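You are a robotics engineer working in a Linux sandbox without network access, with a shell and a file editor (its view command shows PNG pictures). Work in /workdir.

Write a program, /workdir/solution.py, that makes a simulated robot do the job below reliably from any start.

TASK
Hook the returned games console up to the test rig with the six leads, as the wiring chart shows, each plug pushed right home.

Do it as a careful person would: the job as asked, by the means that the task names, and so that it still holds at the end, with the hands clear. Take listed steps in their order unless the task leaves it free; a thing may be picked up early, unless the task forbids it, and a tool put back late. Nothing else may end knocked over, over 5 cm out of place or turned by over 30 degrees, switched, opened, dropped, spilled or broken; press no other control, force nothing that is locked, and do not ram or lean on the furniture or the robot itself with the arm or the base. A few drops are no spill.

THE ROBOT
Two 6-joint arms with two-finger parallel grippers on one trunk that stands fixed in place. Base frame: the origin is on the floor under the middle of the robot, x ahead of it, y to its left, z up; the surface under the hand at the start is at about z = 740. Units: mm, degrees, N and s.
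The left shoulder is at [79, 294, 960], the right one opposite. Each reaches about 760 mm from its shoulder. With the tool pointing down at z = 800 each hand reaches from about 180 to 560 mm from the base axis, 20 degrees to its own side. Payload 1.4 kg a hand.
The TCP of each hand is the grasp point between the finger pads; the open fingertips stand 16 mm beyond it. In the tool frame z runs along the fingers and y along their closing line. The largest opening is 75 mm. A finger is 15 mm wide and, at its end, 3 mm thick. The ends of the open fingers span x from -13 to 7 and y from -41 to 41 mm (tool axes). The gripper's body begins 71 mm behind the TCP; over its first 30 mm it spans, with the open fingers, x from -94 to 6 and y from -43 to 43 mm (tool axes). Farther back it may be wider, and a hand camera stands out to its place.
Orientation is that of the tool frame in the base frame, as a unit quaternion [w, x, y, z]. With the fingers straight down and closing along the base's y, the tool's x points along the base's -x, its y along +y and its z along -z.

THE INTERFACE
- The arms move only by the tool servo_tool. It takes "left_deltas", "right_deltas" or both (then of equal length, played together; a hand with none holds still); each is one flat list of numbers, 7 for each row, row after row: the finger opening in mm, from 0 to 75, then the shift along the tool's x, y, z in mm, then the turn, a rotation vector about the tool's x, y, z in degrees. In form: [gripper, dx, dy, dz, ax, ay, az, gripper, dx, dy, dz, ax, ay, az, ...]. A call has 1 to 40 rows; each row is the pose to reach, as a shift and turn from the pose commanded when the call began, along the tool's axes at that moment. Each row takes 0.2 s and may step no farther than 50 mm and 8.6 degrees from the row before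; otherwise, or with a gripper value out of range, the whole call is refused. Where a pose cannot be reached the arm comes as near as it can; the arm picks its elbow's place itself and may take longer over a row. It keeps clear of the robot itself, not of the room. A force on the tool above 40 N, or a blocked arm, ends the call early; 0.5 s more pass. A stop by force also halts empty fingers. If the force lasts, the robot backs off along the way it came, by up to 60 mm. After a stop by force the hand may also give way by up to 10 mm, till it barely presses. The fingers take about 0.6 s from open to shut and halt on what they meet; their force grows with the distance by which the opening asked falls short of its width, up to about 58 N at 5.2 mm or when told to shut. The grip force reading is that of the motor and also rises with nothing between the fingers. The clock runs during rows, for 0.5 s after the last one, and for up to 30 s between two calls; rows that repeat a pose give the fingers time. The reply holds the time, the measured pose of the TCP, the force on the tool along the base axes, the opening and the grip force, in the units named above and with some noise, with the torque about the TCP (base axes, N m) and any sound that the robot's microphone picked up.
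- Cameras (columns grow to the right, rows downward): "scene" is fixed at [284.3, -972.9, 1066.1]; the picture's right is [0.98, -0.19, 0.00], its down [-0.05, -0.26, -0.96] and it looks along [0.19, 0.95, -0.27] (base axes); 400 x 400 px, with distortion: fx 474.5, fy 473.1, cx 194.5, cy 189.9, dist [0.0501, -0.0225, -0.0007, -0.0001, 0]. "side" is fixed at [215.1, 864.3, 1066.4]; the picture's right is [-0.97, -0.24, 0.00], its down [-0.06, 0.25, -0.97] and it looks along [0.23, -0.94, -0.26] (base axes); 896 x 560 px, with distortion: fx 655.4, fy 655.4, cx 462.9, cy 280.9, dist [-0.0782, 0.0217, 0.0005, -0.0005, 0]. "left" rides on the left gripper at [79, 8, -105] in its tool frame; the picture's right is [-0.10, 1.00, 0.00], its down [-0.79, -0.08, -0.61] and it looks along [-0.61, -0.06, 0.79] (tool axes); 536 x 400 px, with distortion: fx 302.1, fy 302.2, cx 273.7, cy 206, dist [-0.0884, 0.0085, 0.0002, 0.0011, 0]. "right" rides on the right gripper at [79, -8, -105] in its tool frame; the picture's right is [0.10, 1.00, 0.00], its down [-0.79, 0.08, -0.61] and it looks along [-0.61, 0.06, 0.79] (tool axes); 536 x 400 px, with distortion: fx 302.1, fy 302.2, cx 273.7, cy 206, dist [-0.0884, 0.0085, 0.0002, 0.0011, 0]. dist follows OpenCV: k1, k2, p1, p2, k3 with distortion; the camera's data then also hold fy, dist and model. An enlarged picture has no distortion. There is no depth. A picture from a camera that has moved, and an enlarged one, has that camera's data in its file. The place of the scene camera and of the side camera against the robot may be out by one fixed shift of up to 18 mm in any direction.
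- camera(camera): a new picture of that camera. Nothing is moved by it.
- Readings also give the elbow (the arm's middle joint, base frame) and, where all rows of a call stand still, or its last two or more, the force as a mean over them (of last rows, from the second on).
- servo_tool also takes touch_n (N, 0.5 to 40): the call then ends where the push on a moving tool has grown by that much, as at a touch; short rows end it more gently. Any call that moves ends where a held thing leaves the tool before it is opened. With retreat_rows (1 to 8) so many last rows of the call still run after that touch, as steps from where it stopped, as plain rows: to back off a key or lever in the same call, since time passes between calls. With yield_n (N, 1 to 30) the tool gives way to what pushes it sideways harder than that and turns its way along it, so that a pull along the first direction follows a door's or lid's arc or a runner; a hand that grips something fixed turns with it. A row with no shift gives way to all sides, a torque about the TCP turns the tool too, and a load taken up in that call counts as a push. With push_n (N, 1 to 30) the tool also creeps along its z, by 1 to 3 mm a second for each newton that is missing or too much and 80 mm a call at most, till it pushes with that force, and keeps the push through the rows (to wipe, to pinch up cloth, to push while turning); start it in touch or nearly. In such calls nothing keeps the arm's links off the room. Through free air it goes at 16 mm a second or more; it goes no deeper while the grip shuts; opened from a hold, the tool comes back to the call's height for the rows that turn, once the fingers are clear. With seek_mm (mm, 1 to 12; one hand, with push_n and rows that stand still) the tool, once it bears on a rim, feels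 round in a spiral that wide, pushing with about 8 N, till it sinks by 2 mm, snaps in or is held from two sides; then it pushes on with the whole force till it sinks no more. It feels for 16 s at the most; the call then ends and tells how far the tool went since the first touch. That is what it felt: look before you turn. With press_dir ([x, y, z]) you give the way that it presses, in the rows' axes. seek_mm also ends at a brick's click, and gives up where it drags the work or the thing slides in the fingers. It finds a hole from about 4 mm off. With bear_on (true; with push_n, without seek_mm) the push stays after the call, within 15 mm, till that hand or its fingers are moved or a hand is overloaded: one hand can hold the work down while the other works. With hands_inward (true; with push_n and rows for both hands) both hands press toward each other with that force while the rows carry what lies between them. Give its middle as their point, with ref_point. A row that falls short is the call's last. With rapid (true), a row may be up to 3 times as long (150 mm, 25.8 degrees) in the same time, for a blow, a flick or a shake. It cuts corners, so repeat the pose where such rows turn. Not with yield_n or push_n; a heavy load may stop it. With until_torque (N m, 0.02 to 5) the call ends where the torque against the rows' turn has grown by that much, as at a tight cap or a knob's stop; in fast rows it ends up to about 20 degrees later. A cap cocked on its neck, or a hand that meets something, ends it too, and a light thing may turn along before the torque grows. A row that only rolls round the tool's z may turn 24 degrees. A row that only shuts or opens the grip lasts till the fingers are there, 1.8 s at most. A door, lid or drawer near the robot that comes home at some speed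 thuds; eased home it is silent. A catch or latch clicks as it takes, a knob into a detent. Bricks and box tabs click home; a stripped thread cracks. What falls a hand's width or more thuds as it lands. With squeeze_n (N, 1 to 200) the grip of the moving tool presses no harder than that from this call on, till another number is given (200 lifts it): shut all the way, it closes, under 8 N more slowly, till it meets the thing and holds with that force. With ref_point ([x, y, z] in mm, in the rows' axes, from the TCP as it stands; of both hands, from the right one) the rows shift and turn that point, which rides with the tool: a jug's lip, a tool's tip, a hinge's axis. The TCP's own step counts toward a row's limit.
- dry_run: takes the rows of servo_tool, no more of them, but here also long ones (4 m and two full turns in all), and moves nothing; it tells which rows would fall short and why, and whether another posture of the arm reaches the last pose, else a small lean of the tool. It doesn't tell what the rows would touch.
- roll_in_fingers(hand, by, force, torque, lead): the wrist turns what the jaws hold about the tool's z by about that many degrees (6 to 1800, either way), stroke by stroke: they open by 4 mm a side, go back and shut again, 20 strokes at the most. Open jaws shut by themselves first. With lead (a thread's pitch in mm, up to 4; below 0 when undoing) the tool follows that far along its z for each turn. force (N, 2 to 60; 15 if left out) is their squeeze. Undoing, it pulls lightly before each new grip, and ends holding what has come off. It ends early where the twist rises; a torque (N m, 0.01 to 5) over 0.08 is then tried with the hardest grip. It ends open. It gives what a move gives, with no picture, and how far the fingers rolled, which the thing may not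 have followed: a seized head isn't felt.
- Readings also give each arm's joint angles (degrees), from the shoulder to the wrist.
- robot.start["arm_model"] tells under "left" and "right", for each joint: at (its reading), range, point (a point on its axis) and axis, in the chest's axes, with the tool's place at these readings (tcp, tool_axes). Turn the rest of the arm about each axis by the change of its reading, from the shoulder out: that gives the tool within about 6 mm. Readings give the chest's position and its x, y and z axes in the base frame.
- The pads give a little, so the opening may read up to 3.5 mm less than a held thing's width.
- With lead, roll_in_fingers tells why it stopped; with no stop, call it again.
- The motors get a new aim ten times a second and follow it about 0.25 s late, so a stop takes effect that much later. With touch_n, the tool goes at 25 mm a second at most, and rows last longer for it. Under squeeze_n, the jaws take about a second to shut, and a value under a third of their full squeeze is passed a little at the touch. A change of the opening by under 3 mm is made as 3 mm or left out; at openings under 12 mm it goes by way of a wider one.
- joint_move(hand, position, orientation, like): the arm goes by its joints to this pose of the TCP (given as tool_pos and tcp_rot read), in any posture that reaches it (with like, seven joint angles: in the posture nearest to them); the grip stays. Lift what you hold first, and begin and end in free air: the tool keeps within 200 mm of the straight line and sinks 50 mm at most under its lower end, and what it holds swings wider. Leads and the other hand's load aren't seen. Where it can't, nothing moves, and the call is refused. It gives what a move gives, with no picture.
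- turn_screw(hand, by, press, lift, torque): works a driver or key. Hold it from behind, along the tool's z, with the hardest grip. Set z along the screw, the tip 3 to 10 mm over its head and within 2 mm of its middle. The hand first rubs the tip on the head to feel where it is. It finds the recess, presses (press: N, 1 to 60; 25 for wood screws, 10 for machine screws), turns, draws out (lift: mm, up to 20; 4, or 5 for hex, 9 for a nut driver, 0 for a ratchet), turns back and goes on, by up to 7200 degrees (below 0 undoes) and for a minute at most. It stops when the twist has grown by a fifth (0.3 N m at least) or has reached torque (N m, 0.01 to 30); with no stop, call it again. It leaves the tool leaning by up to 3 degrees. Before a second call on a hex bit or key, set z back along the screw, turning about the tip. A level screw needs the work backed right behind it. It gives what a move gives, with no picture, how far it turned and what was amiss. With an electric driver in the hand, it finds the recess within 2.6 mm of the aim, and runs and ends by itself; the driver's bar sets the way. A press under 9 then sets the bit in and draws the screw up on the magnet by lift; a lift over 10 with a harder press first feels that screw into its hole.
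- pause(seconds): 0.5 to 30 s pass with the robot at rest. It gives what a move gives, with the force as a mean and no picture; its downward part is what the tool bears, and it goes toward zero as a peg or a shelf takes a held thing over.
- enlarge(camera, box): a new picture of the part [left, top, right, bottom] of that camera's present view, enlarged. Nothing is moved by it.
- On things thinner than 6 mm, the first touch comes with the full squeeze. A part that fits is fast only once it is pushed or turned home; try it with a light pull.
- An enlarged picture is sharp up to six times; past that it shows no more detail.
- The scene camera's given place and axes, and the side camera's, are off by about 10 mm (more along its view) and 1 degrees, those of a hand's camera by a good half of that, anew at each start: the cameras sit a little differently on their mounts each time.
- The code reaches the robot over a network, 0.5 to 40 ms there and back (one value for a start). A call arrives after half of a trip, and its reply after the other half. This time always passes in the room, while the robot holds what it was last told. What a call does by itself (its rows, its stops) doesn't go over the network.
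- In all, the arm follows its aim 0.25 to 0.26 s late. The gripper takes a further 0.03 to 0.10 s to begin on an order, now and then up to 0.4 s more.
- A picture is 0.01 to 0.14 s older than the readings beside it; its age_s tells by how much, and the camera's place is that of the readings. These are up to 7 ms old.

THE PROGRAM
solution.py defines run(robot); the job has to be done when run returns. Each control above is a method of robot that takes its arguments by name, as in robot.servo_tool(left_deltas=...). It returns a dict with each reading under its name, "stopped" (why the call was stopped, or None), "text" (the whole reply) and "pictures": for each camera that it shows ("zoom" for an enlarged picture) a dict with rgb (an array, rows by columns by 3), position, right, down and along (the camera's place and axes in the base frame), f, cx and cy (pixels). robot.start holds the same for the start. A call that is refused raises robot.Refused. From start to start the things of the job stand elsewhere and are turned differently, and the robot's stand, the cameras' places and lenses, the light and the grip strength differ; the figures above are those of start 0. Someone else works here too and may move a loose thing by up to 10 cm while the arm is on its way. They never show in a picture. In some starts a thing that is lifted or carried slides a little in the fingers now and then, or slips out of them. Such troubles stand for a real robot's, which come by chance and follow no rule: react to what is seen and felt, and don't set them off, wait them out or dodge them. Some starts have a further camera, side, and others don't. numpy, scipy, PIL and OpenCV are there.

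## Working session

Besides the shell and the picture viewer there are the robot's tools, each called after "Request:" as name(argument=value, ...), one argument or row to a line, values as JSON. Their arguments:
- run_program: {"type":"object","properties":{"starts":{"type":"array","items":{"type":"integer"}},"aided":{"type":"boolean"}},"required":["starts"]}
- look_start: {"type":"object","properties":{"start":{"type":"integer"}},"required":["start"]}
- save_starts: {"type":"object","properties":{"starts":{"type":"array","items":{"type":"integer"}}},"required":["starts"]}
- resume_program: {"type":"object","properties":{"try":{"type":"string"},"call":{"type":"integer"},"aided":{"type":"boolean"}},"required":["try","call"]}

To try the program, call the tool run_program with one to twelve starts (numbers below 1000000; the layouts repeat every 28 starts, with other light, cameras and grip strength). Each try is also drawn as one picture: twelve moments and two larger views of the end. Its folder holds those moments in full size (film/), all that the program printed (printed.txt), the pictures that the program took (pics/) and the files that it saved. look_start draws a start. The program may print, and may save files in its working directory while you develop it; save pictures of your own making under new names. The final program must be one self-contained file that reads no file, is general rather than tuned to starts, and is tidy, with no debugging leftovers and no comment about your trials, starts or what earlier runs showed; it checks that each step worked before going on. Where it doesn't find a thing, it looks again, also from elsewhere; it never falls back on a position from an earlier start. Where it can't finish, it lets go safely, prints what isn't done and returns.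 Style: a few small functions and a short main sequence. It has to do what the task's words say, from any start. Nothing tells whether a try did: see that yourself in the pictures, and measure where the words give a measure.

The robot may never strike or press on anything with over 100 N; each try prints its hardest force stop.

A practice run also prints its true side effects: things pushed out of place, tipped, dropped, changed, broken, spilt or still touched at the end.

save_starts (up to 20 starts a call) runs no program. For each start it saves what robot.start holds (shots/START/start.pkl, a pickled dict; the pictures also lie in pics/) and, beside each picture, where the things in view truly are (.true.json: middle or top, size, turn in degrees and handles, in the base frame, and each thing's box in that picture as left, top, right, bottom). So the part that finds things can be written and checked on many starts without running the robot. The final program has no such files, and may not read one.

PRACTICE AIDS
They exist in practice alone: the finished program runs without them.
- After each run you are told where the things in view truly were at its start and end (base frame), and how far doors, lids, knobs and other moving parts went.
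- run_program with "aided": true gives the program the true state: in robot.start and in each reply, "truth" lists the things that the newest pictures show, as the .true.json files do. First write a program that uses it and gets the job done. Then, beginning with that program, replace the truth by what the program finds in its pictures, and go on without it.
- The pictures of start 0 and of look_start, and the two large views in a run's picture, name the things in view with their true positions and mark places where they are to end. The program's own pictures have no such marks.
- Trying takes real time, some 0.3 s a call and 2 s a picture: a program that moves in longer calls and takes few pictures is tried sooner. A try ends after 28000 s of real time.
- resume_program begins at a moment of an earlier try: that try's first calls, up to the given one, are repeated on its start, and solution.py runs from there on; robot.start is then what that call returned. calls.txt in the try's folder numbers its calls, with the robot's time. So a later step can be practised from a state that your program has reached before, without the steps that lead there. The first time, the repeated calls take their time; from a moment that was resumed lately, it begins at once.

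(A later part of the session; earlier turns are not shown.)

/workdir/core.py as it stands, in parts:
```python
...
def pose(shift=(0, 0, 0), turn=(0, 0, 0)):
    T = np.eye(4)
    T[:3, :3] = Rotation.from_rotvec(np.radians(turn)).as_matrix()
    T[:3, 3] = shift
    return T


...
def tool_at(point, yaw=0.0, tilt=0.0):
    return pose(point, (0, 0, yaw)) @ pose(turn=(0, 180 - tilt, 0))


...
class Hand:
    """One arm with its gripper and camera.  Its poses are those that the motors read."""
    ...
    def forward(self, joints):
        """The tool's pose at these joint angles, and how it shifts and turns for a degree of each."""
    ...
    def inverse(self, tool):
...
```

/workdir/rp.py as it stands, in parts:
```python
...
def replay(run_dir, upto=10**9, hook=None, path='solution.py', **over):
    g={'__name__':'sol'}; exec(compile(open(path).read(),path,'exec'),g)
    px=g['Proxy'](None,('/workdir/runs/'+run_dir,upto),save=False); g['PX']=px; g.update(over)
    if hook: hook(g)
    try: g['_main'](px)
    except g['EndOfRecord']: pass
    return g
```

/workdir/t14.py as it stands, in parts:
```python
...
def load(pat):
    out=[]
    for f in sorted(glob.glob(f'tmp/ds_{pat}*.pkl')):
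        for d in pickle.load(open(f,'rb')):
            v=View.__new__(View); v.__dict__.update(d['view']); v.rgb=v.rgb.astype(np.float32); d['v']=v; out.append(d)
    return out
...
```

View /workdir/start0/pics/000_side.png

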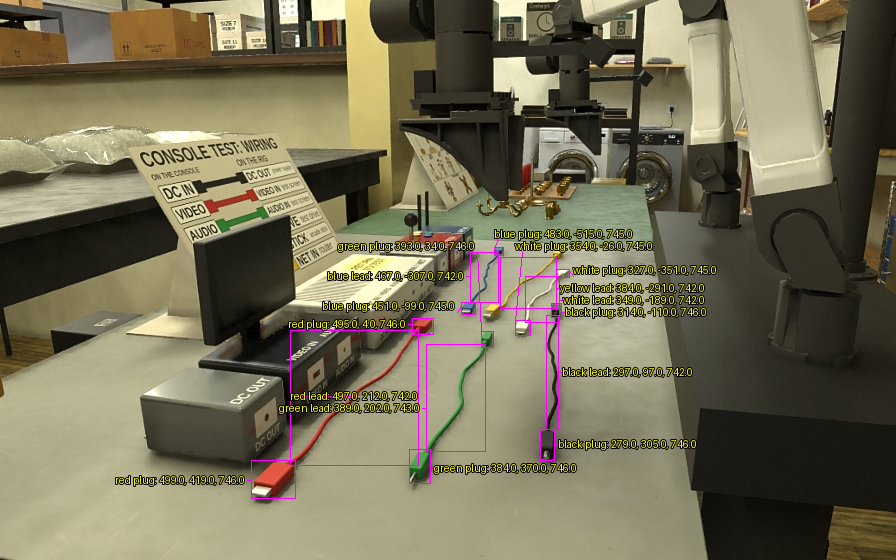

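```bash
cd /workdir; ls runs | tail -30; cat vw.py; cat rp.py; cat t14.py; cat x_common.py; sed -n 1,200p runs/020_start8/log.txt | cut -c1-200 | head -150
```

```text
008_start0
009_start0
010_start3
010_start4
011_start0
012_start0
013_start0
014_start0
015_start0
016_start0
016_start3
017_start0
018_start0
018_start1
018_start10
018_start11
018_start2
018_start3
018_start4
018_start5
018_start6
018_start7
018_start8
018_start9
019_start0
019_start8
020_start0
020_start8
021_start0
021_start8
"""vw.py run calls... : montage of the plug fits (or raw pictures) made at these calls, by offline replay"""
from rp import *
import sys, cv2
from mont import mont
def collect(run, want, path=None):
    ims={}
    def hook(g):
        H=g['Hand']; ol=H.look; of=g['fit_plug']
        def look(self,*a,**k):
            if g['PX'].n>=max(want): raise g['EndOfRecord']()
            v=ol(self,*a,**k)
            if g['PX'].n in want: ims[g['PX'].n]=(255*(v.rgb/255)**.8).astype(np.uint8).copy()
            return v
        def fit(v,lead,*a,**k):
            P,q=of(v,lead,*a,**k); n=g['PX'].n
            if n in want:
                for u in v.pixel(g['apply'](P,g['outline'](v,lead,P)[0])): cv2.circle(ims[n],tuple((u*16).astype(int).tolist()),18,(255,0,255),-1,cv2.LINE_AA,4)
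            return P,q
        H.look=look; g['fit_plug']=fit
    replay(run,hook=hook,path=path or f'runs/{run}/solution.py')
    return [(f'{run} {n}',cv2.resize(im,(536,400),interpolation=cv2.INTER_AREA)) for n,im in ims.items()]
if __name__=='__main__':
    out=[]
    for a in sys.argv[3:]:
        run,calls=a.split(':'); r,s=run.split('.'); out+=collect(f'{int(r):03d}_start{s}',eval(calls+','))
    mont([i for _,i in out],'tmp/a.png',int(sys.argv[1]),float(sys.argv[2]),[n for n,_ in out])
"""offline replay: python3 rp.py run_dir [upto]; executes solution.py on the record with hooks drawing into IMS"""
import sys, os, numpy as np
def replay(run_dir, upto=10**9, hook=None, path='solution.py', **over):
    g={'__name__':'sol'}; exec(compile(open(path).read(),path,'exec'),g)
    px=g['Proxy'](None,('/workdir/runs/'+run_dir,upto),save=False); g['PX']=px; g.update(over)
    if hook: hook(g)
    try: g['_main'](px)
    except g['EndOfRecord']: pass
    return g
from dbg import *
import glob,sys,core
from multiprocessing import Pool
L={l.name:l for l in LEADS}
def load(pat):
    out=[]
    for f in sorted(glob.glob(f'tmp/ds_{pat}*.pkl')):
        for d in pickle.load(open(f,'rb')):
            v=View.__new__(View); v.__dict__.update(d['view']); v.rgb=v.rgb.astype(np.float32); d['v']=v; out.append(d)
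    return out
def groups(D):
    G=[]
    for d in D:
        if d['caller']!='pick_up': continue
        if d['args'][0][0]==9 and (not G or len(G[-1])!=2 or d['n']-G[-1][-1]['n']>3): G.append([])
        G[-1].append(d)
    return [g for g in G if len(g)==3]
def chain(g):
    lead=L[g[0]['lead']]; P=g[0]['prior']; res=[]; t=time.time()
    for d,(reach,ang) in zip(g,((6,3.5),(8,2),(6,1.5))):
        sh=np.arange(-reach,reach+1,2)
        P,q=fit_plug(d['v'],lead,P,(reach,reach,reach*.7,ang,ang,1.7*ang),steps(sh,sh,yaws=(-4,0,4) if ang>3 else (0,)),d['args'][2]); res.append((P,q))
    return res,time.time()-t
if __name__=='__main__':
    cv2.setNumThreads(1); G=groups(load('020')+load('019')); ims=[]
    for g,(res,t) in zip(G,Pool(2).map(chain,G)):
        lead=L[g[0]['lead']]
        print(g[0]['run'],g[0]['n'],lead.name,' | '.join('z %.1f r %.1f p %.1f q %.2f'%(P[2,3],*offset(pose(P[:3,3],(0,0,heading(P))),P)[3:5],q) for P,q in res),'%.1fs'%t)
        if lead.name in sys.argv[1:]: ims+=[cv2.resize(draw_plug(d['v'],lead,P,f"{d['n']} {q:.2f}"),(536,400),interpolation=cv2.INTER_AREA) for d,(P,q) in zip(g,res)]
    if ims: mont(ims,'tmp/a.png',6,.5)

def side_zoom(robot, at, span):
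    v = View(robot.start['pictures']['side']); u = v.pixel(np.asarray(at, float)); h = span * v.scale(np.asarray(at, float))
    robot.enlarge(camera='side', box=[int(u[0] - h), int(u[1] - h * .625), int(u[0] + h), int(u[1] + h * .625)])
def calib(h):
    V = []
    for k, y in enumerate((350, 200, 50)):
        T = tool_at([380, h.sign * y, 880], 0, -5)
        h.jump(T) if k == 0 else h.send(T, speed=240)
        V.append(h.look())
    h.find_fingertips(V)
    return np.median(V[1].rgb[:150].reshape(-1, 3), 0)
def hold_of(lead, back=23):
    return tool_at([-back, 0, 16.5 - lead.body[2] / 2], 0, TILT)
def steps(xs=(0,), ys=(0,), zs=(0,), rolls=(0,), pitches=(0,), yaws=(0,)):
    return np.array(list(itertools.product(xs, ys, zs, rolls, pitches, yaws)), float)
def grasp(robot, h, lead, P, bench):
    G = hold_of(lead)
    h.send(pose([0, 0, 40]) @ P @ G, speed=240, grip=lead.body[1] + 22)
    v = h.look(apply(P, [-15, 0, 0]), 50)
    r = np.arange(-14, 15, 2)
    P, q = fit_plug(v, lead, P, (15, 15, 8, 3, 3, 10), steps(r, r), bench); say('plug', P[:3, 3], heading(P), q)
    P = pose(P[:3, 3], [0, 0, heading(P)])
    h.move(pose([0, 0, 16]) @ P @ G, speed=80)
    v = h.look(apply(P, [-15, 0, 0]), 35); r = np.arange(-4, 5, 2)
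    P, q = fit_plug(v, lead, P, (5, 5, 4, 3, 3, 5), steps(r, r), bench); say('plug', P[:3, 3], heading(P), q)
    P = pose(P[:3, 3], [0, 0, heading(P)])
    h.move(pose([0, 0, 5]) @ P @ G, speed=60); say(offset(P @ G, h.tool))
    for i in range(4):
        z = h.tool[2, 3]; h.send(pose([0, 0, -3]) @ h.aim); say(offset(P @ G, h.tool), h.force)
        if z - h.tool[2, 3] < 1: break
    held = np.linalg.solve(h.tool, P)
    h.send(h.aim, grip=0, wait=3); say('width', h.opening)
    h.send(pose([0, 0, 40]) @ h.aim)
    return held
def in_hand(h, lead, held, bench, v=None, spread=(3, 2, 2, 1.5, 4, 1.5)):
    v = v or h.look(apply(h.tool @ held, [-10, 0, 0]), 30); r = np.arange(-3, 4, 1.5)
    P, q = fit_plug(v, lead, v.tool @ held, spread, steps(r, r, pitches=(-4, 0, 4)), bench)
    held = np.linalg.solve(v.tool, P); say('held', offset(np.linalg.inv(hold_of(lead)), held), q)
    return held
[9 6s] rig face [539.7 -51.4 794.9 -2.7 -2.9 0.5] 21
[11 8s] console face [517. -48.4 784.3 -4.3 -0.5 2.2] 19
[23 16s] black [(1.31, 385, 318, 80), (1.14, 291, -132, -105), (0.3, 558, 197, -85), (0.29, 528, 106, 89)]
[23 16s] red [(2.56, 495, 431, 85), (1.6, 485, -42, -90)]
[23 16s] green [(2.18, 396, 19, -95), (1.76, 438, 392, 85), (1.29, 387, 193, -100), (0.9, 405, 262, 95)]
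[33 26s] rig face [523. -40.2 774.4 -1.4 -2.6 3.5] 19
[35 28s] console face [520.7 -21.7 780.8 0.1 -1.2 4.5] 20
[47 37s] white [(1.53, 376, -392, -90), (0.81, 547, -234, 75), (0.77, 342, -12, 95), (0.57, 509, -291, 80)]
[47 37s] blue [(1.75, 473, -127, 100), (1.09, 561, -571, -75), (0.37, 534, -458, 130), (0.27, 526, -529, -114)]
[47 37s] yellow [(2.69, 422, -61, 80), (2.37, 393, -509, -90)]
[48 41s] == blue USB 2
[48 41s] hold (0, 0, 25, (4.0))
[51 44s] plug [482.3 -115.4 744.4] [2.5 0.2 -0.6 -3. 0.9 0.1] 1.0
[51 44s] hold (-6, 0, 25, (4.0))
[52 47s] line [0.8 0.3 0.4 0.1 -0.1 0.1]
[53 47s] plug [481.9 -114.6 744.7] [0.8 0.3 0.4 -3.7 0.7 -0.2] 0.99
[53 47s] hold (-6, 0, 25, (4.0))
[54 48s] line [-0.2 -0.7 -0.8 0. 0.1 -0.3]
[55 48s] plug [480.9 -114.7 745.2] [0.1 1. 0.5 -4.1 0.5 0.1] 0.96
[56 50s] down [-0.5 0.3 1.5]
[57 51s] width -1.0
[59 52s] held [0.5 0. -2.4 0. 0.5 0. ] [3.5 0.8 -2. 0.1 -1.8 0.5] 0.84
[61 57s] line [1.5 0.9 0.3 0.2 0.2 0.2]
[62 57s] face [0.9 5.2 1.8 -0.3 -1.4 4.2] 19 0
[63 59s] line [-0.2 -0.8 -1.2 -0.3 0.2 0.1]
[64 59s] face [0.2 0.5 -0.3 -0. -0.4 0.1] 19 0
[65 61s] line [1.9 -0.2 0.3 0.1 0.1 -0.1]
[66 62s] line [-1.2 1.1 0.2 -0. -0.2 0. ]
[67 63s] line [-0.9 0.3 0.2 -0.1 -0. 0. ]
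[68 63s] face [-0.1 0. 0.1 -0. -0.2 -0. ] 19 0
[69 63s] held [1.8 0.8 -1.2 1.2 -1. 1. ] 0.92 w -1.0
[69 63s] at [-8. 0.3 0.2 0.1 0.1 0. ] [[487., -104., 775., 2., 90.])]
[70 64s] line [3.9 -0.9 3.8 0.2 0.7 -0.2]
[71 66s] line [1.1 -0.9 0.7 0. 0. 0. ]
[72 67s] line [-0. -0.7 -0.1 0.2 0. -0.1]
[73 70s] touch [2.4 1. 12.3 0.1 0.5 0.1] [-6.8 -2.3 0.9]
[74 70s] face [1. -0.9 0.3 -0.2 -0.3 -0.2] 20 1
[74 70s] TOUCH blue [1.4 1.8 12. 0.3 0.8 0.3] [[497., -102., 787., 2., 89.])]
[76 72s] line [-1.8 -0.4 -2.1 -0. -0.3 0.1]
[77 74s] line [-2. 0.4 -2.5 -0.1 -0.3 0. ]
[78 75s] line [-2.3 0.1 -0.6 -0.2 -0.4 0.1]
[79 76s] line [1. 0.3 1. -0.1 0.2 0. ]
[80 76s] face [-1. 1.9 -0.3 0.2 0.2 0.2] 19 0
[81 77s] line [-0.6 -0.1 0.5 -0. -0. -0.1]
[82 78s] line [1.6 -0.5 1. 0.1 0.2 -0.1]
[83 80s] line [-0.2 -0.1 0.2 0.1 0.2 -0.1]
[83 80s] at [-7.7 -0.1 -0.2 -0.1 0.2 0.1] [[490., -105., 774., 2., 90.])]
[84 82s] peck [0.4 1. -1.3 0. 1.2 0.1] [-5.3 -0.9 1. ] None
[85 83s] PECK (0, 0) [1.8 0.2 -0.7 -0.2 1.5 0.2] [-5.7 -0.2 -0.3] None
[87 86s] line [-0.1 0.9 -0.8 -0. 0.2 0.4]
[88 87s] line [2. -0.6 1. 0.2 -0. 0.1]
[89 88s] line [1.2 -0. 0.3 -0. 0.1 -0.1]
[90 89s] line [-3. 0.6 -1.3 -0. -0.2 -0.1]
[91 89s] face [-0.2 -0.2 0.1 -0. 0. -0. ] 19 0
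[92 91s] line [0.2 0. 0.4 -0.1 -0.1 -0.1]
[92 91s] at [-8. 0.1 -1.6 0. -0.1 0.1] [[489., -104., 773., 2., 90.])]
[93 93s] peck [0.9 0.5 -0.4 -0.2 1.2 0.3] [-5.5 -2.3 1.9] None
[94 95s] PECK (0, -1.2) [3.7 -1.7 0.3 -0.5 1.1 0.2] [-8.9 -1.3 1. ] None
[95 98s] push 10 [5.6 -1.6 0.4 -0.4 0.8 0.1] [-5.9 -0.6 2.2] None None
[96 100s] push 16 [17.4 -5.2 1.2 -0.2 -1.4 -0.9] [-4.4 -1.4 -0.6] None None
[97 103s] push 22 [19.2 -5.5 1.4 -0.3 -1.6 -0.9] [-4. -1.1 -2.1] snap None
[99 104s] face [9.5 -4.1 0.8 -0.2 -0.1 2.4] 15 0
[99 104s] HOME blue True 22 [8.4 -0.2 0.2 -0.1 -1.4 -3. ] [[515., -108., 773., 2., 91.])]
[101 107s] == blue STICK
[103 110s] blue [(1.1, 480, -452, -50)]
[103 110s] hold (0, 0, 25, (36.0))
[106 112s] plug [488. -449.5 747.6] [1. 0. 2.6 -0.6 -2.8 -1.1] 0.96
[106 112s] hold (0, 0, 25, (26.0))
[107 114s] line [-0.4 1.5 -1.6 -0.6 -0.5 -0.1]
[108 114s] plug [486.3 -448.7 746.4] [-1.7 -0.9 -1.2 -1.3 -2.6 -0.1] 0.99
[108 114s] hold (0, 0, 25, (28.0))
[109 116s] line [-1.1 -0.1 0. 0.3 -0.1 0.3]
[110 116s] plug [485.3 -446.8 746.5] [-2.1 0.2 0.2 -1.4 -2.3 -0.3] 1.0
[111 117s] down [-0.4 -1. 0.7]
[112 119s] width -1.0
[114 120s] held [0.3 0. -0.7 0. -2.2 0. ] [-0.3 0.7 -1.9 0.6 -0.3 0.7] 0.79
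[116 123s] line [1.6 -0.7 0.6 -0. 0.4 0. ]
[117 123s] face [1.1 1.4 2.6 -2.2 -2.1 3.2] 16 0
[118 125s] line [1.2 1.6 -0.3 -0.2 0.4 0.3]
[119 126s] line [-0.9 -0.1 -0.2 0.2 0. -0.1]
[120 126s] face [0.1 0.2 0.2 -0.1 -0. -0.1] 16 0
[121 128s] line [1.5 -1. -0.6 0. 0.1 -0.2]
[122 129s] line [-0.7 -0.5 -0.2 0. -0.4 -0.2]
[123 129s] face [0.3 0.4 -0.1 -0. -0. -0. ] 16 0
[124 129s] held [1.1 0.8 -2.6 0. -1.1 0.5] 0.72 w -1.0
[124 129s] at [-8.7 -0.8 0.8 -0.1 -0.4 0.2] [[497., -356., 775., 1., 91.])]
[125 130s] line [-0.6 0.5 2.9 -0.4 -0. 0.2]
[126 132s] line [3.2 0.8 1.3 0.2 0.5 0.1]
[127 133s] line [1.1 0.1 0.3 -0.1 0.1 -0.1]
[128 134s] line [-1.3 -0.4 -0.6 0.1 0. 0.1]
[129 137s] touch [4.3 -0.6 10.4 -0.1 0.2 -0.4] [-8. 0.3 1.4]
[130 137s] face [0.7 -0.1 0.4 0.1 -0.1 0.1] 16 0
[130 137s] TOUCH blue [3.7 -0.5 10. -0.1 0.3 -0.5] [[510., -355., 785., 0., 90.])]
[132 139s] line [-3.4 1. -2.9 0.2 -0.4 0.2]
[133 140s] line [-3.2 -0.2 -1.8 0.1 -0.6 -0.2]
[134 142s] line [-0.5 0.2 0.4 -0. -0. -0.2]
[135 143s] line [1.5 -0.5 1.1 -0.2 -0. 0.2]
[136 143s] face [-1. -2. -0.4 -0.1 0.1 -0.4] 17 1
[137 144s] line [0.9 0.9 1. -0.1 0.2 -0.2]
[138 145s] line [2.7 0.7 1.4 -0. 0.3 0.1]
[139 146s] line [1.8 -0.4 0.6 0.2 0.4 0.2]
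[140 148s] line [1.3 -0.4 0.4 -0.1 0.2 -0.1]
[140 148s] at [-9. -0.4 -1. 0. 0.2 0.2] [[500., -355., 771., 1., 90.])]
[141 149s] peck [0.7 -0.4 -0.2 0.4 1.8 -0.1] [-7. 0.8 0.1] None
[142 151s] PECK (0, 0) [1.8 -0.3 0.5 0.3 1.6 -0.2] [-8.4 0.5 0.9] None
[144 154s] line [-0.7 0.1 -0.2 -0. -0.1 0.1]
[145 155s] line [-3.8 -0.5 -1.3 0.3 -0.3 0. ]
[146 156s] line [1.8 1.5 0.6 -0.4 0.2 0.1]
[147 157s] line [1.2 -0. 0.4 0.1 0.1 -0. ]
[148 157s] face [0. 0.8 0.1 -0. -0.1 0.1] 17 1
[149 159s] line [0.9 -0.7 0.4 0.1 0. 0.1]
[150 160s] line [0.5 -0. 0.2 -0.1 0. -0.1]
[151 161s] line [-0.8 -0.5 -0. 0.1 -0.2 0.1]
[152 162s] line [-0.8 -0.5 -0.4 -0.1 -0.1 0. ]
[152 162s] at [-7.4 -0.4 -0.4 0.1 -0.1 0. ] [[502., -355., 772., 1., 90.])]
[153 164s] peck [1.1 -0.4 1.1 0.1 1.4 -0.2] [-6.3 -0.5 1.8] None
[154 166s] PECK (0, -1.2) [4.2 0.7 2. 0.2 1. -0.1] [-9.3 1.5 1.7] None
[155 169s] push 10 [6.4 0.6 2.2 0.1 0.6 -0.1] [-4.8 0.3 1.7] None None
[156 172s] push 16 [10.5 0.6 2.3 -0.2 -0.2 -0.3] [-2.6 -0.5 1.4] snap None
[158 172s] face [0.5 0.4 1. 0. -0.1 0.1] 16 0
[158 172s] HOME blue True 16 [9. -0.4 1.3 -0. 0.1 -0.5] [[519., -355., 774., 0., 90.])]
[161 178s] == white USB 1
[161 178s] hold (-18, 0, 25, (-23.0))
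[164 180s] plug [554.4 -255.5 745.3] [0.9 -3.6 0.3 1.5 -3.2 2.2] 0.55
[164 180s] hold (18, 0, 25, (-35.0))
[165 186s] line [-20.5 11.5 -12.7 -1.8 -2.9 0.6]
[166 186s] plug [545.7 -260.7 749.3] [4.8 -8.9 4. 6.5 -0.4 3.4] 0.37
[166 186s] hold (18, 0, 25, (-25.0))
[167 188s] line [-21.7 20.8 -30.3 -2.7 -3.4 0.6]
[168 190s] line [-21.6 20. -29. -2.9 -3. 0.6]
[169 190s] plug [544.8 -264.9 747.4] [4.1 -1.2 -1.9 6.1 -3.5 -3.1] 0.47
[170 192s] STOP stopped in row 7 (right hand): the force on the tool passed its limit at 41 N (the readings are from after the stop); the commanded pose is now the measured one []
[170 192s] down [7.6 6. 63.7]
[171 194s] width -17.0
[174 198s] white [(1.31, 378, -385, -85), (0.57, 571, -451, 105), (0.44, 566, -235, 80), (0.29, 516, -197, -175)]
[174 198s] hold (-12, 0, 25, (-45.0))
[177 201s] plug [559.7 -250.7 768.3] [15.2 -8.1 23.3 3.1 -8.3 -8.5] 0.64
[177 201s] hold (18, 0, 25, (-41.0))
[178 207s] line [-23.6 21.2 19.6 -3.7 -3.5 5.3]
[179 207s] plug [552.3 -255.2 764.1] [4.3 -7.5 -4.2 -0.7 -0.8 -2.7] 0.13
[179 207s] FAILED pick
[180 211s] == red VIDEO
[180 211s] hold (12, 0, 25, (4.0))
[183 214s] plug [478.7 -40.4 753.3] [0.4 2.6 7.3 1.2 -3.4 5. ] 1.0
[183 214s] hold (6, 0, 25, (4.0))
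[184 216s] line [1.2 2.8 0.7 -0.9 0.5 0.2]
[185 216s] plug [478.9 -37.4 752. ] [-3. 0.1 -1.3 1.2 -3.6 0.4] 1.0
[185 216s] hold (6, 0, 25, (5.0))
[186 218s] line [-0.1 -1.8 0.8 0.4 -0.2 -0.1]
[187 218s] plug [477.9 -35.1 752.6] [-2.3 -0.9 0.6 1.3 -3.4 -0. ] 1.0
```

```bash
cd /workdir; cat e14.py | head -60; cat > t15.py <<'E'
from core import *
import pickle
class R: start=pickle.load(open('shots/0/start.pkl','rb'))
np.set_printoptions(precision=1,suppress=True,linewidth=200)
RUN=np.array([1.3,3,2.6,1.8,1.6,1.5]); FR=np.array([0.26,0.95,0.55,0.35,0.4,0.33])
h=Hand(R,'left')
for name,way,poses in (('dock',(1,0,0),[tool_at((490,y,786),0,25) for y in (-130,-60,20,120,200,300,400)]),('down',(0,0,-1),[tool_at((x,y,775),yaw,25) for x,y,yaw in ((490,420,90),(490,0,-90),(400,400,90),(400,0,-90),(290,300,90),(290,-110,-90),(480,300,130),(450,100,0))])):
  for T in poses:
    g=h.inverse(T); d=g-h.inverse(pose(-5*np.array(way))@T); s=np.sign(d)
    B=h.forward(g-s*(RUN-2*FR))[0]
    print(name,T[:3,3],g,d*4,'back',B[:3,3]-T[:3,3])
E
python3 t15.py
```

```text
def run(robot):
    h = Hand(robot, 'left'); T = tool_at([480, 50, 850], 0, 25); h.jump(tool_at([400, 100, 870], 0, 10)); h.send(T)
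    q0 = h.inverse(T); way = q0 - h.inverse(pose((-5, 0, 0)) @ T); sg = np.sign(way); D = {}
    rng = np.random.default_rng(0)
    def play(qs):
        rows = [float(v) for q in qs for v in (75, *offset(h.aim, h.forward(q)[0]))]
        h.read(robot.servo_tool(left_deltas=rows)); h.aim = h.forward(qs[-1])[0]
        return qs[-1] - h.inverse(h.tool)
    def ramp(a, b, n): return list(np.linspace(a, b, n + 1)[1:])
    q = q0 - 3 * sg; play([q]); L = []
    for k in range(30):
        q = q + 0.15 * sg; L.append(play([q]))
    D['stairs'] = np.array(L)
    h.read(robot.pause(seconds=3)); D['creep'] = np.array([L[-1], q - h.inverse(h.tool)])
    for amp, wait, n in ((2, 0, 2), (2, 2, 5), (2, 2, 12), (3, 2, 8), (3, 2, 20), (1.5, 3, 8)):
        L = []
        for k in range(7):
            g = q0 + rng.normal(0, 0.3, 6); b = g - amp * sg * np.array([.5, 1, 1, .7, .6, .6])
            L.append(play(ramp(q, b, 2) + [b] * wait + ramp(b, g, n))); q = g
        D[amp, wait, n] = np.array(L)
    for half, n, a in ((1, 12, 2), (2, 10, 1.6), (1, 24, 3), (1, 24, 1.5)):
        L = []
        for k in range(7):
            g = q0 + rng.normal(0, 0.5, 6)
            L.append(play([g + a * FRICTION * (1 - i / n) * (-1) ** i for i in range(n) for _ in range(half)] + [g])); q = g
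        D['dither', half, n, a] = np.array(L)
    pickle.dump((D, h.forward(q0)[1], sg), open('D.pkl', 'wb'))
dock [ 490. -130.  786.] [ 47.1  92.7  -5.8  75.5 108.   44.3] [-1.4  1.9 -3.4  1.1 -0.4 -1.4] back [-28.4  21.9  -0.7]
dock [490. -60. 786.] [ 42.   67.5  44.3  49.  106.4  39.2] [ -1.4   5.8 -11.4   5.2  -0.5  -1.4] back [-2.9 -5.1  3.8]
dock [490.  20. 786.] [ 35.   52.3  74.1  32.7 104.   32.4] [-1.4  3.7 -6.9  2.9 -0.5 -1.3] back [-3.3 -4.   3.2]
dock [490. 120. 786.] [ 24.2  41.7  94.1  21.2 100.   22.2] [-1.1  3.4 -6.1  2.5 -0.4 -1. ] back [-3.3 -3.6  2.7]
dock [490. 200. 786.] [ 14.1  36.7 103.2  15.7  95.9  12.8] [-0.7  3.4 -6.   2.5 -0.3 -0.6] back [-3.  -3.7  2.4]
dock [490. 300. 786.] [  0.   34.5 107.2  13.3  90.    0. ] [-0.   3.4 -6.   2.6 -0.  -0. ] back [-2.4 -4.1  2.2]
dock [490. 400. 786.] [-14.   36.7 103.2  15.7  84.1 -12.8] [ 0.7  3.4 -6.   2.5  0.3  0.6] back [-3.   3.7  2.4]
down [490. 420. 775.] [-11.8  46.7  86.3  41.6 114.4  77.1] [ 0.   2.2  1.1 -3.3  0.   0. ] back [ 6.2  5.3 13.8]
down [490.   0. 775.] [ 32.1  60.2  60.9  45.   69.  -55.3] [-0.   1.7  1.4 -3.1  0.  -0. ] back [ 1.  -9.6 16.3]
down [400. 400. 775.] [-11.6  30.4 115.7  28.6 114.5  77.3] [ 0.   3.   1.1 -4.   0.   0. ] back [ 7.8  4.3 11.2]
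down [400.   0. 775.] [ 38.4  43.4  93.2  27.3  70.7 -48.8] [-0.   2.4  1.  -3.4  0.  -0. ] back [  1.9 -10.   14.3]
down [290. 300. 775.] [  7.5  13.4 142.3  27.8 114.8  98.3] [ 0.   4.3  1.3 -5.7  0.   0. ] back [ 9.2 -0.4  7.8]
down [ 290. -110.  775.] [ 58.8  44.2  92.2  21.8  77.4 -28.8] [ 0.   2.4  1.  -3.3  0.   0. ] back [10.7 -4.  14.8]
down [480. 300. 775.] [  3.   53.5  74.3  69.9 108.  135.9] [ 0.   2.   1.1 -3.1  0.   0. ] back [ 7.6  5.4 13.6]
down [450. 100. 775.] [ 29.1  38.4 103.   16.4 101.9  26.8] [ 0.   2.6  1.  -3.6  0.   0. ] back [ 9.6 -0.4 13.6]
```

```bash
cd /workdir; for d in runs/018_start* runs/020_start*; do echo $d $(stat -c %y $d/pics/$(ls $d/pics | head -1) | cut -c12-19) $(stat -c %y $d/film.png | cut -c12-19) $(stat -c %y $d/rec.pkl | cut -c12-19) $(ls $d/pics | grep -c png) $(wc -l < $d/calls.txt); done; ls runs/020_start8; df -h /workdir | tail -1; du -sh runs; free -g | head -2; sed -n 150,420p runs/020_start8/log.txt | grep -v ' line ' | cut -c1-150 | grep -E '==|FAILED|HOME|width|TOUCH|PECK|STOP|held'
```

```text
runs/018_start0 00:00:00 00:00:00 18:12:40 22 38
runs/018_start1 00:00:00 00:00:00 18:12:49 22 38
runs/018_start10 00:00:00 00:00:00 18:12:19 22 38
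runs/018_start11 00:00:00 00:00:00 18:11:55 22 38
runs/018_start2 00:00:00 00:00:00 18:12:27 22 38
runs/018_start3 00:00:00 00:00:00 18:11:53 22 38
runs/018_start4 00:00:00 00:00:00 18:12:53 22 38
runs/018_start5 00:00:00 00:00:00 18:12:53 22 38
runs/018_start6 00:00:00 00:00:00 18:11:52 22 38
runs/018_start7 00:00:00 00:00:00 18:12:26 22 38
runs/018_start8 00:00:00 00:00:00 18:12:19 22 38
runs/018_start9 00:00:00 00:00:00 18:11:48 22 38
runs/020_start0 00:00:00 00:00:00 19:17:15 125 532
runs/020_start8 00:00:00 00:00:00 19:21:09 157 629
calls.txt
film
film.png
log.txt
pics
printed.txt
rec.pkl
solution.py
/dev/vda        252G  2.7G   79G   4% /
745M	runs
               total        used        free      shared  buff/cache   available
Mem:               3           0           3           0           0           3
[189 221s] width -0.3
[191 222s] held [-1.6 0. -1.5 0. -2.9 0. ] [-0.6 -0.3 0.4 -2.4 0.3 -0.6] 0.93
[202 233s] held [-0.4 -0.1 0.2 -1.6 0.3 -0.2] 0.77 w -0.7
[208 241s] TOUCH red [2.4 -4.5 13.3 -0.2 0.3 -0.4] [[496., 23., 789., 4., 89.])]
[220 256s] PECK (0, 0) [2.9 1.3 -1.5 0.7 1.2 -0.2] [-7.5 1.5 1.5] None
[232 271s] PECK (0, -1.2) [3.3 2.4 -2. 0.9 1.2 -0.3] [-8.9 1.2 2. ] None
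[244 286s] PECK (0, 1.2) [2.6 0.6 2.5 0.4 1.6 -0.3] [-7.9 0.7 2.1] None
[252 296s] PECK (1.2, 0) [2.1 0.4 4.7 0.4 1.3 -0.5] [-6. 0.2 1.7] None
[262 308s] PECK (-1.2, 0) [2.6 0.7 -1.8 0.9 1.5 -0.5] [-5.5 0.3 2.7] None
[270 318s] PECK (0, -2.4) [2.8 -0.9 2.3 0.2 1. -0.3] [-6.8 -1.2 0.4] None
[281 332s] PECK (0, 2.4) [3.7 1.7 0.9 0.9 1.3 -0.3] [-1.8 -1.5 2.1] None
[285 343s] STOP stopped in row 11 (left hand): the arm was blocked; the commanded pose is now the measured one []
[287 344s] HOME red True 28 [8.6 0.4 0.7 -0.3 -1.6 4.1] [[518., 35., 774., 4., 90.])]
[289 347s] == red VIDEO IN
[300 359s] width -0.3
[302 360s] held [1.1 0. -2.1 0. -1. 0. ] [-0.2 -0.1 0.2 -2.4 -0. -0. ] 0.94
[313 370s] held [0.9 0. -0.2 -1.7 -0.6 0.3] 0.86 w -0.7
[319 378s] TOUCH red [2.4 -1.2 7.1 -0.1 0.7 -0.2] [[508., 261., 782., 0., 89.])]
[331 393s] PECK (0, 0) [3.3 0.4 0.1 0.1 1.3 -0.1] [-8.5 0. 0.4] None
[341 405s] PECK (0, -1.2) [3.3 0.8 0.2 0.3 1.2 -0.2] [-8.6 0.1 0.8] None
[353 420s] PECK (0, 1.2) [1.6 -0.3 -3.5 -0. 1.6 -0.1] [-5.3 -0.2 0.3] None
[365 435s] PECK (1.2, 0) [1.6 2.7 -4.4 0.2 1.9 -0.2] [-8.7 0.6 0.6] None
[377 450s] PECK (-1.2, 0) [1.6 -0.5 -3.6 -0.1 1.7 -0.1] [-6.4 -0.7 0.9] None
[389 465s] PECK (0, -2.4) [2.9 0.6 -1. 0.2 1.2 0.1] [-8.9 0.5 1.7] None
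[401 479s] PECK (0, 2.4) [1.3 0. 1.8 0. 1.2 -0.2] [-7.5 -1. 1. ] None
[402 481s] FAILED plug
[406 486s] == green AUDIO
[415 497s] width -1.1
[417 498s] held [-0.7 0. -1.7 0. -2.7 0. ] [1.1 -0.3 -1. -1.5 -0.6 -0.5] 0.58
[426 507s] held [-1.8 0.3 0.3 -0.3 1.1 0.5] 0.76 w -1.1
[431 514s] TOUCH green [3.7 -2.7 17.9 -0.4 -0.3 -0.5] [[511., -12., 793., 0., 90.])]
[443 529s] PECK (0, 0) [3.4 0.2 1.4 1. 2.3 -0.6] [-5.4 -1.6 2.2] None
[455 545s] PECK (0, -1.2) [4.5 2.6 -0.8 1. 2. -0.6] [-3.3 -2.6 2.5] None
```

```bash
cd /workdir; cat t12.py; cat > t16.py <<'E'
from rp import *
import sys
np.set_printoptions(precision=1,suppress=True,linewidth=200)
run=sys.argv[1]; lo,hi=map(int,sys.argv[2:4])
def hook(g):
    H=g['Hand']; os_=H.send
    def send(self,*a,**k):
        r=os_(self,*a,**k); n=g['PX'].n
        if n>hi: raise g['EndOfRecord']()
        if n>=lo: print(n,r,self.inverse(self.aim)-self.inverse(self.tool),self.force,self.reply['stopped'] and self.reply['stopped'][:70])
        return r
    H.send=send
replay(run,hook=hook,path=f'runs/{run}/solution.py')
E
python3 t16.py 020_start8 278 298; python3 t16.py 020_start8 168 178
```

```text
from rp import *
import sys
def hook(g):
    H=g['Hand']; old=H.send
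    def send(self,*a,**k):
        q0=self.inverse(self.tool); a0=self.inverse(self.aim)
        r=old(self,*a,**k); n=g['PX'].n
        if int(sys.argv[2])<=n<=int(sys.argv[3]):
            np.set_printoptions(precision=2,suppress=True,linewidth=200,sign=' ')
            q=self.inverse(self.tool); aim=self.inverse(self.aim); first=a[0][0] if isinstance(a[0],tuple) else a[0]
            print(n,'run',(aim-self.inverse(first)).round(1),'lag',(aim-q),'dq',q-q0)
        if n>int(sys.argv[3]): raise g['EndOfRecord']()
        return r
    H.send=send
replay(sys.argv[1],hook=hook,path=f'runs/{sys.argv[1]}/solution.py')
[179 207s] FAILED pick
278 True [-0.3  0.4 -0.3  0.2 -0.7 -0.1] [-3.8  2.5  1.2] None
279 True [-0.3  0.4 -0.3  0.3 -0.6 -0.2] [-4.2  2.1  1.3] None
280 True [-0.7  0.7 -1.1 -0.5 -0.4 -0.2] [-5.2  2.3  0.2] None
281 True [-1.2 -0.3 -0.5 -6.4  1.8 -0. ] [-1.8 -1.5  2.1] None
282 True [-0.3 -0.6 -0.6 -3.8  0.5  0.1] [ 2.5 -1.5 -0.2] None
283 True [-0.3 -0.8 -0.4 -3.7  0.4  0.4] [-1.4 -0.1 -1. ] None
284 True [-0.3 -0.9 -0.4 -3.1  0.   0.4] [-7.   4.4 -0.9] None
285 False [0. 0. 0. 0. 0. 0.] [-4.8  0.6 -4.4] stopped in row 11 (left hand): the arm was blocked; the commanded pose
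286 True [-0.2 -0.3  0.2  0.1 -0.4  0.1] [-0.4  0.1 -2.9] None
288 True [-0.  -0.3  0.2  0.3 -1.6 -0.1] [0.8 0.2 0.1] None
289 True [-0.  -0.7  0.1  1.5 -2.  -0.4] [ 4.5 -3.1  0.4] None
290 True [ 0.1  4.3 -4.5  2.9  0.1 -1.5] [-6.5 -1.5 -1.2] None
292 True [ 0.2  1.4 -1.4  1.2 -0.7 -0.7] [ 4.2  0.1 -0.1] None
295 True [ 0.1  2.5 -1.5  1.3 -1.2 -1.1] [-3.2  0.5  1.1] None
297 True [-0.1  2.3 -1.2  1.4 -1.3 -1.1] [-2.1  0.5  0.8] None
168 True [ 0.3  7.6  3.  -5.4 -6.1  1.7] [-10.1  -1.5  27.5] None
170 False [0. 0. 0. 0. 0. 0.] [-0.1 -1.5  2. ] stopped in row 7 (right hand): the force on the tool passed its limit 
171 True [ 0.   0.  -0.2  0.6  1.   0.3] [-1.5 -0.7  1.5] None
172 True [ 0.1 -1.6 -1.5  2.3  1.   0.1] [-0.9  0.3 -2.7] None
173 True [ 0.6  0.2 -2.   2.3  1.2 -0.3] [-5. -1. -1.] None
175 True [-0.1 -0.4 -1.5  1.6  0.9 -0.9] [-1.9  0.5  0.2] None
178 True [ 2.8  3.8  2.2  2.  -8.2  0.9] [-5.2 -9.6 14.3] None
[179 207s] FAILED pick
```

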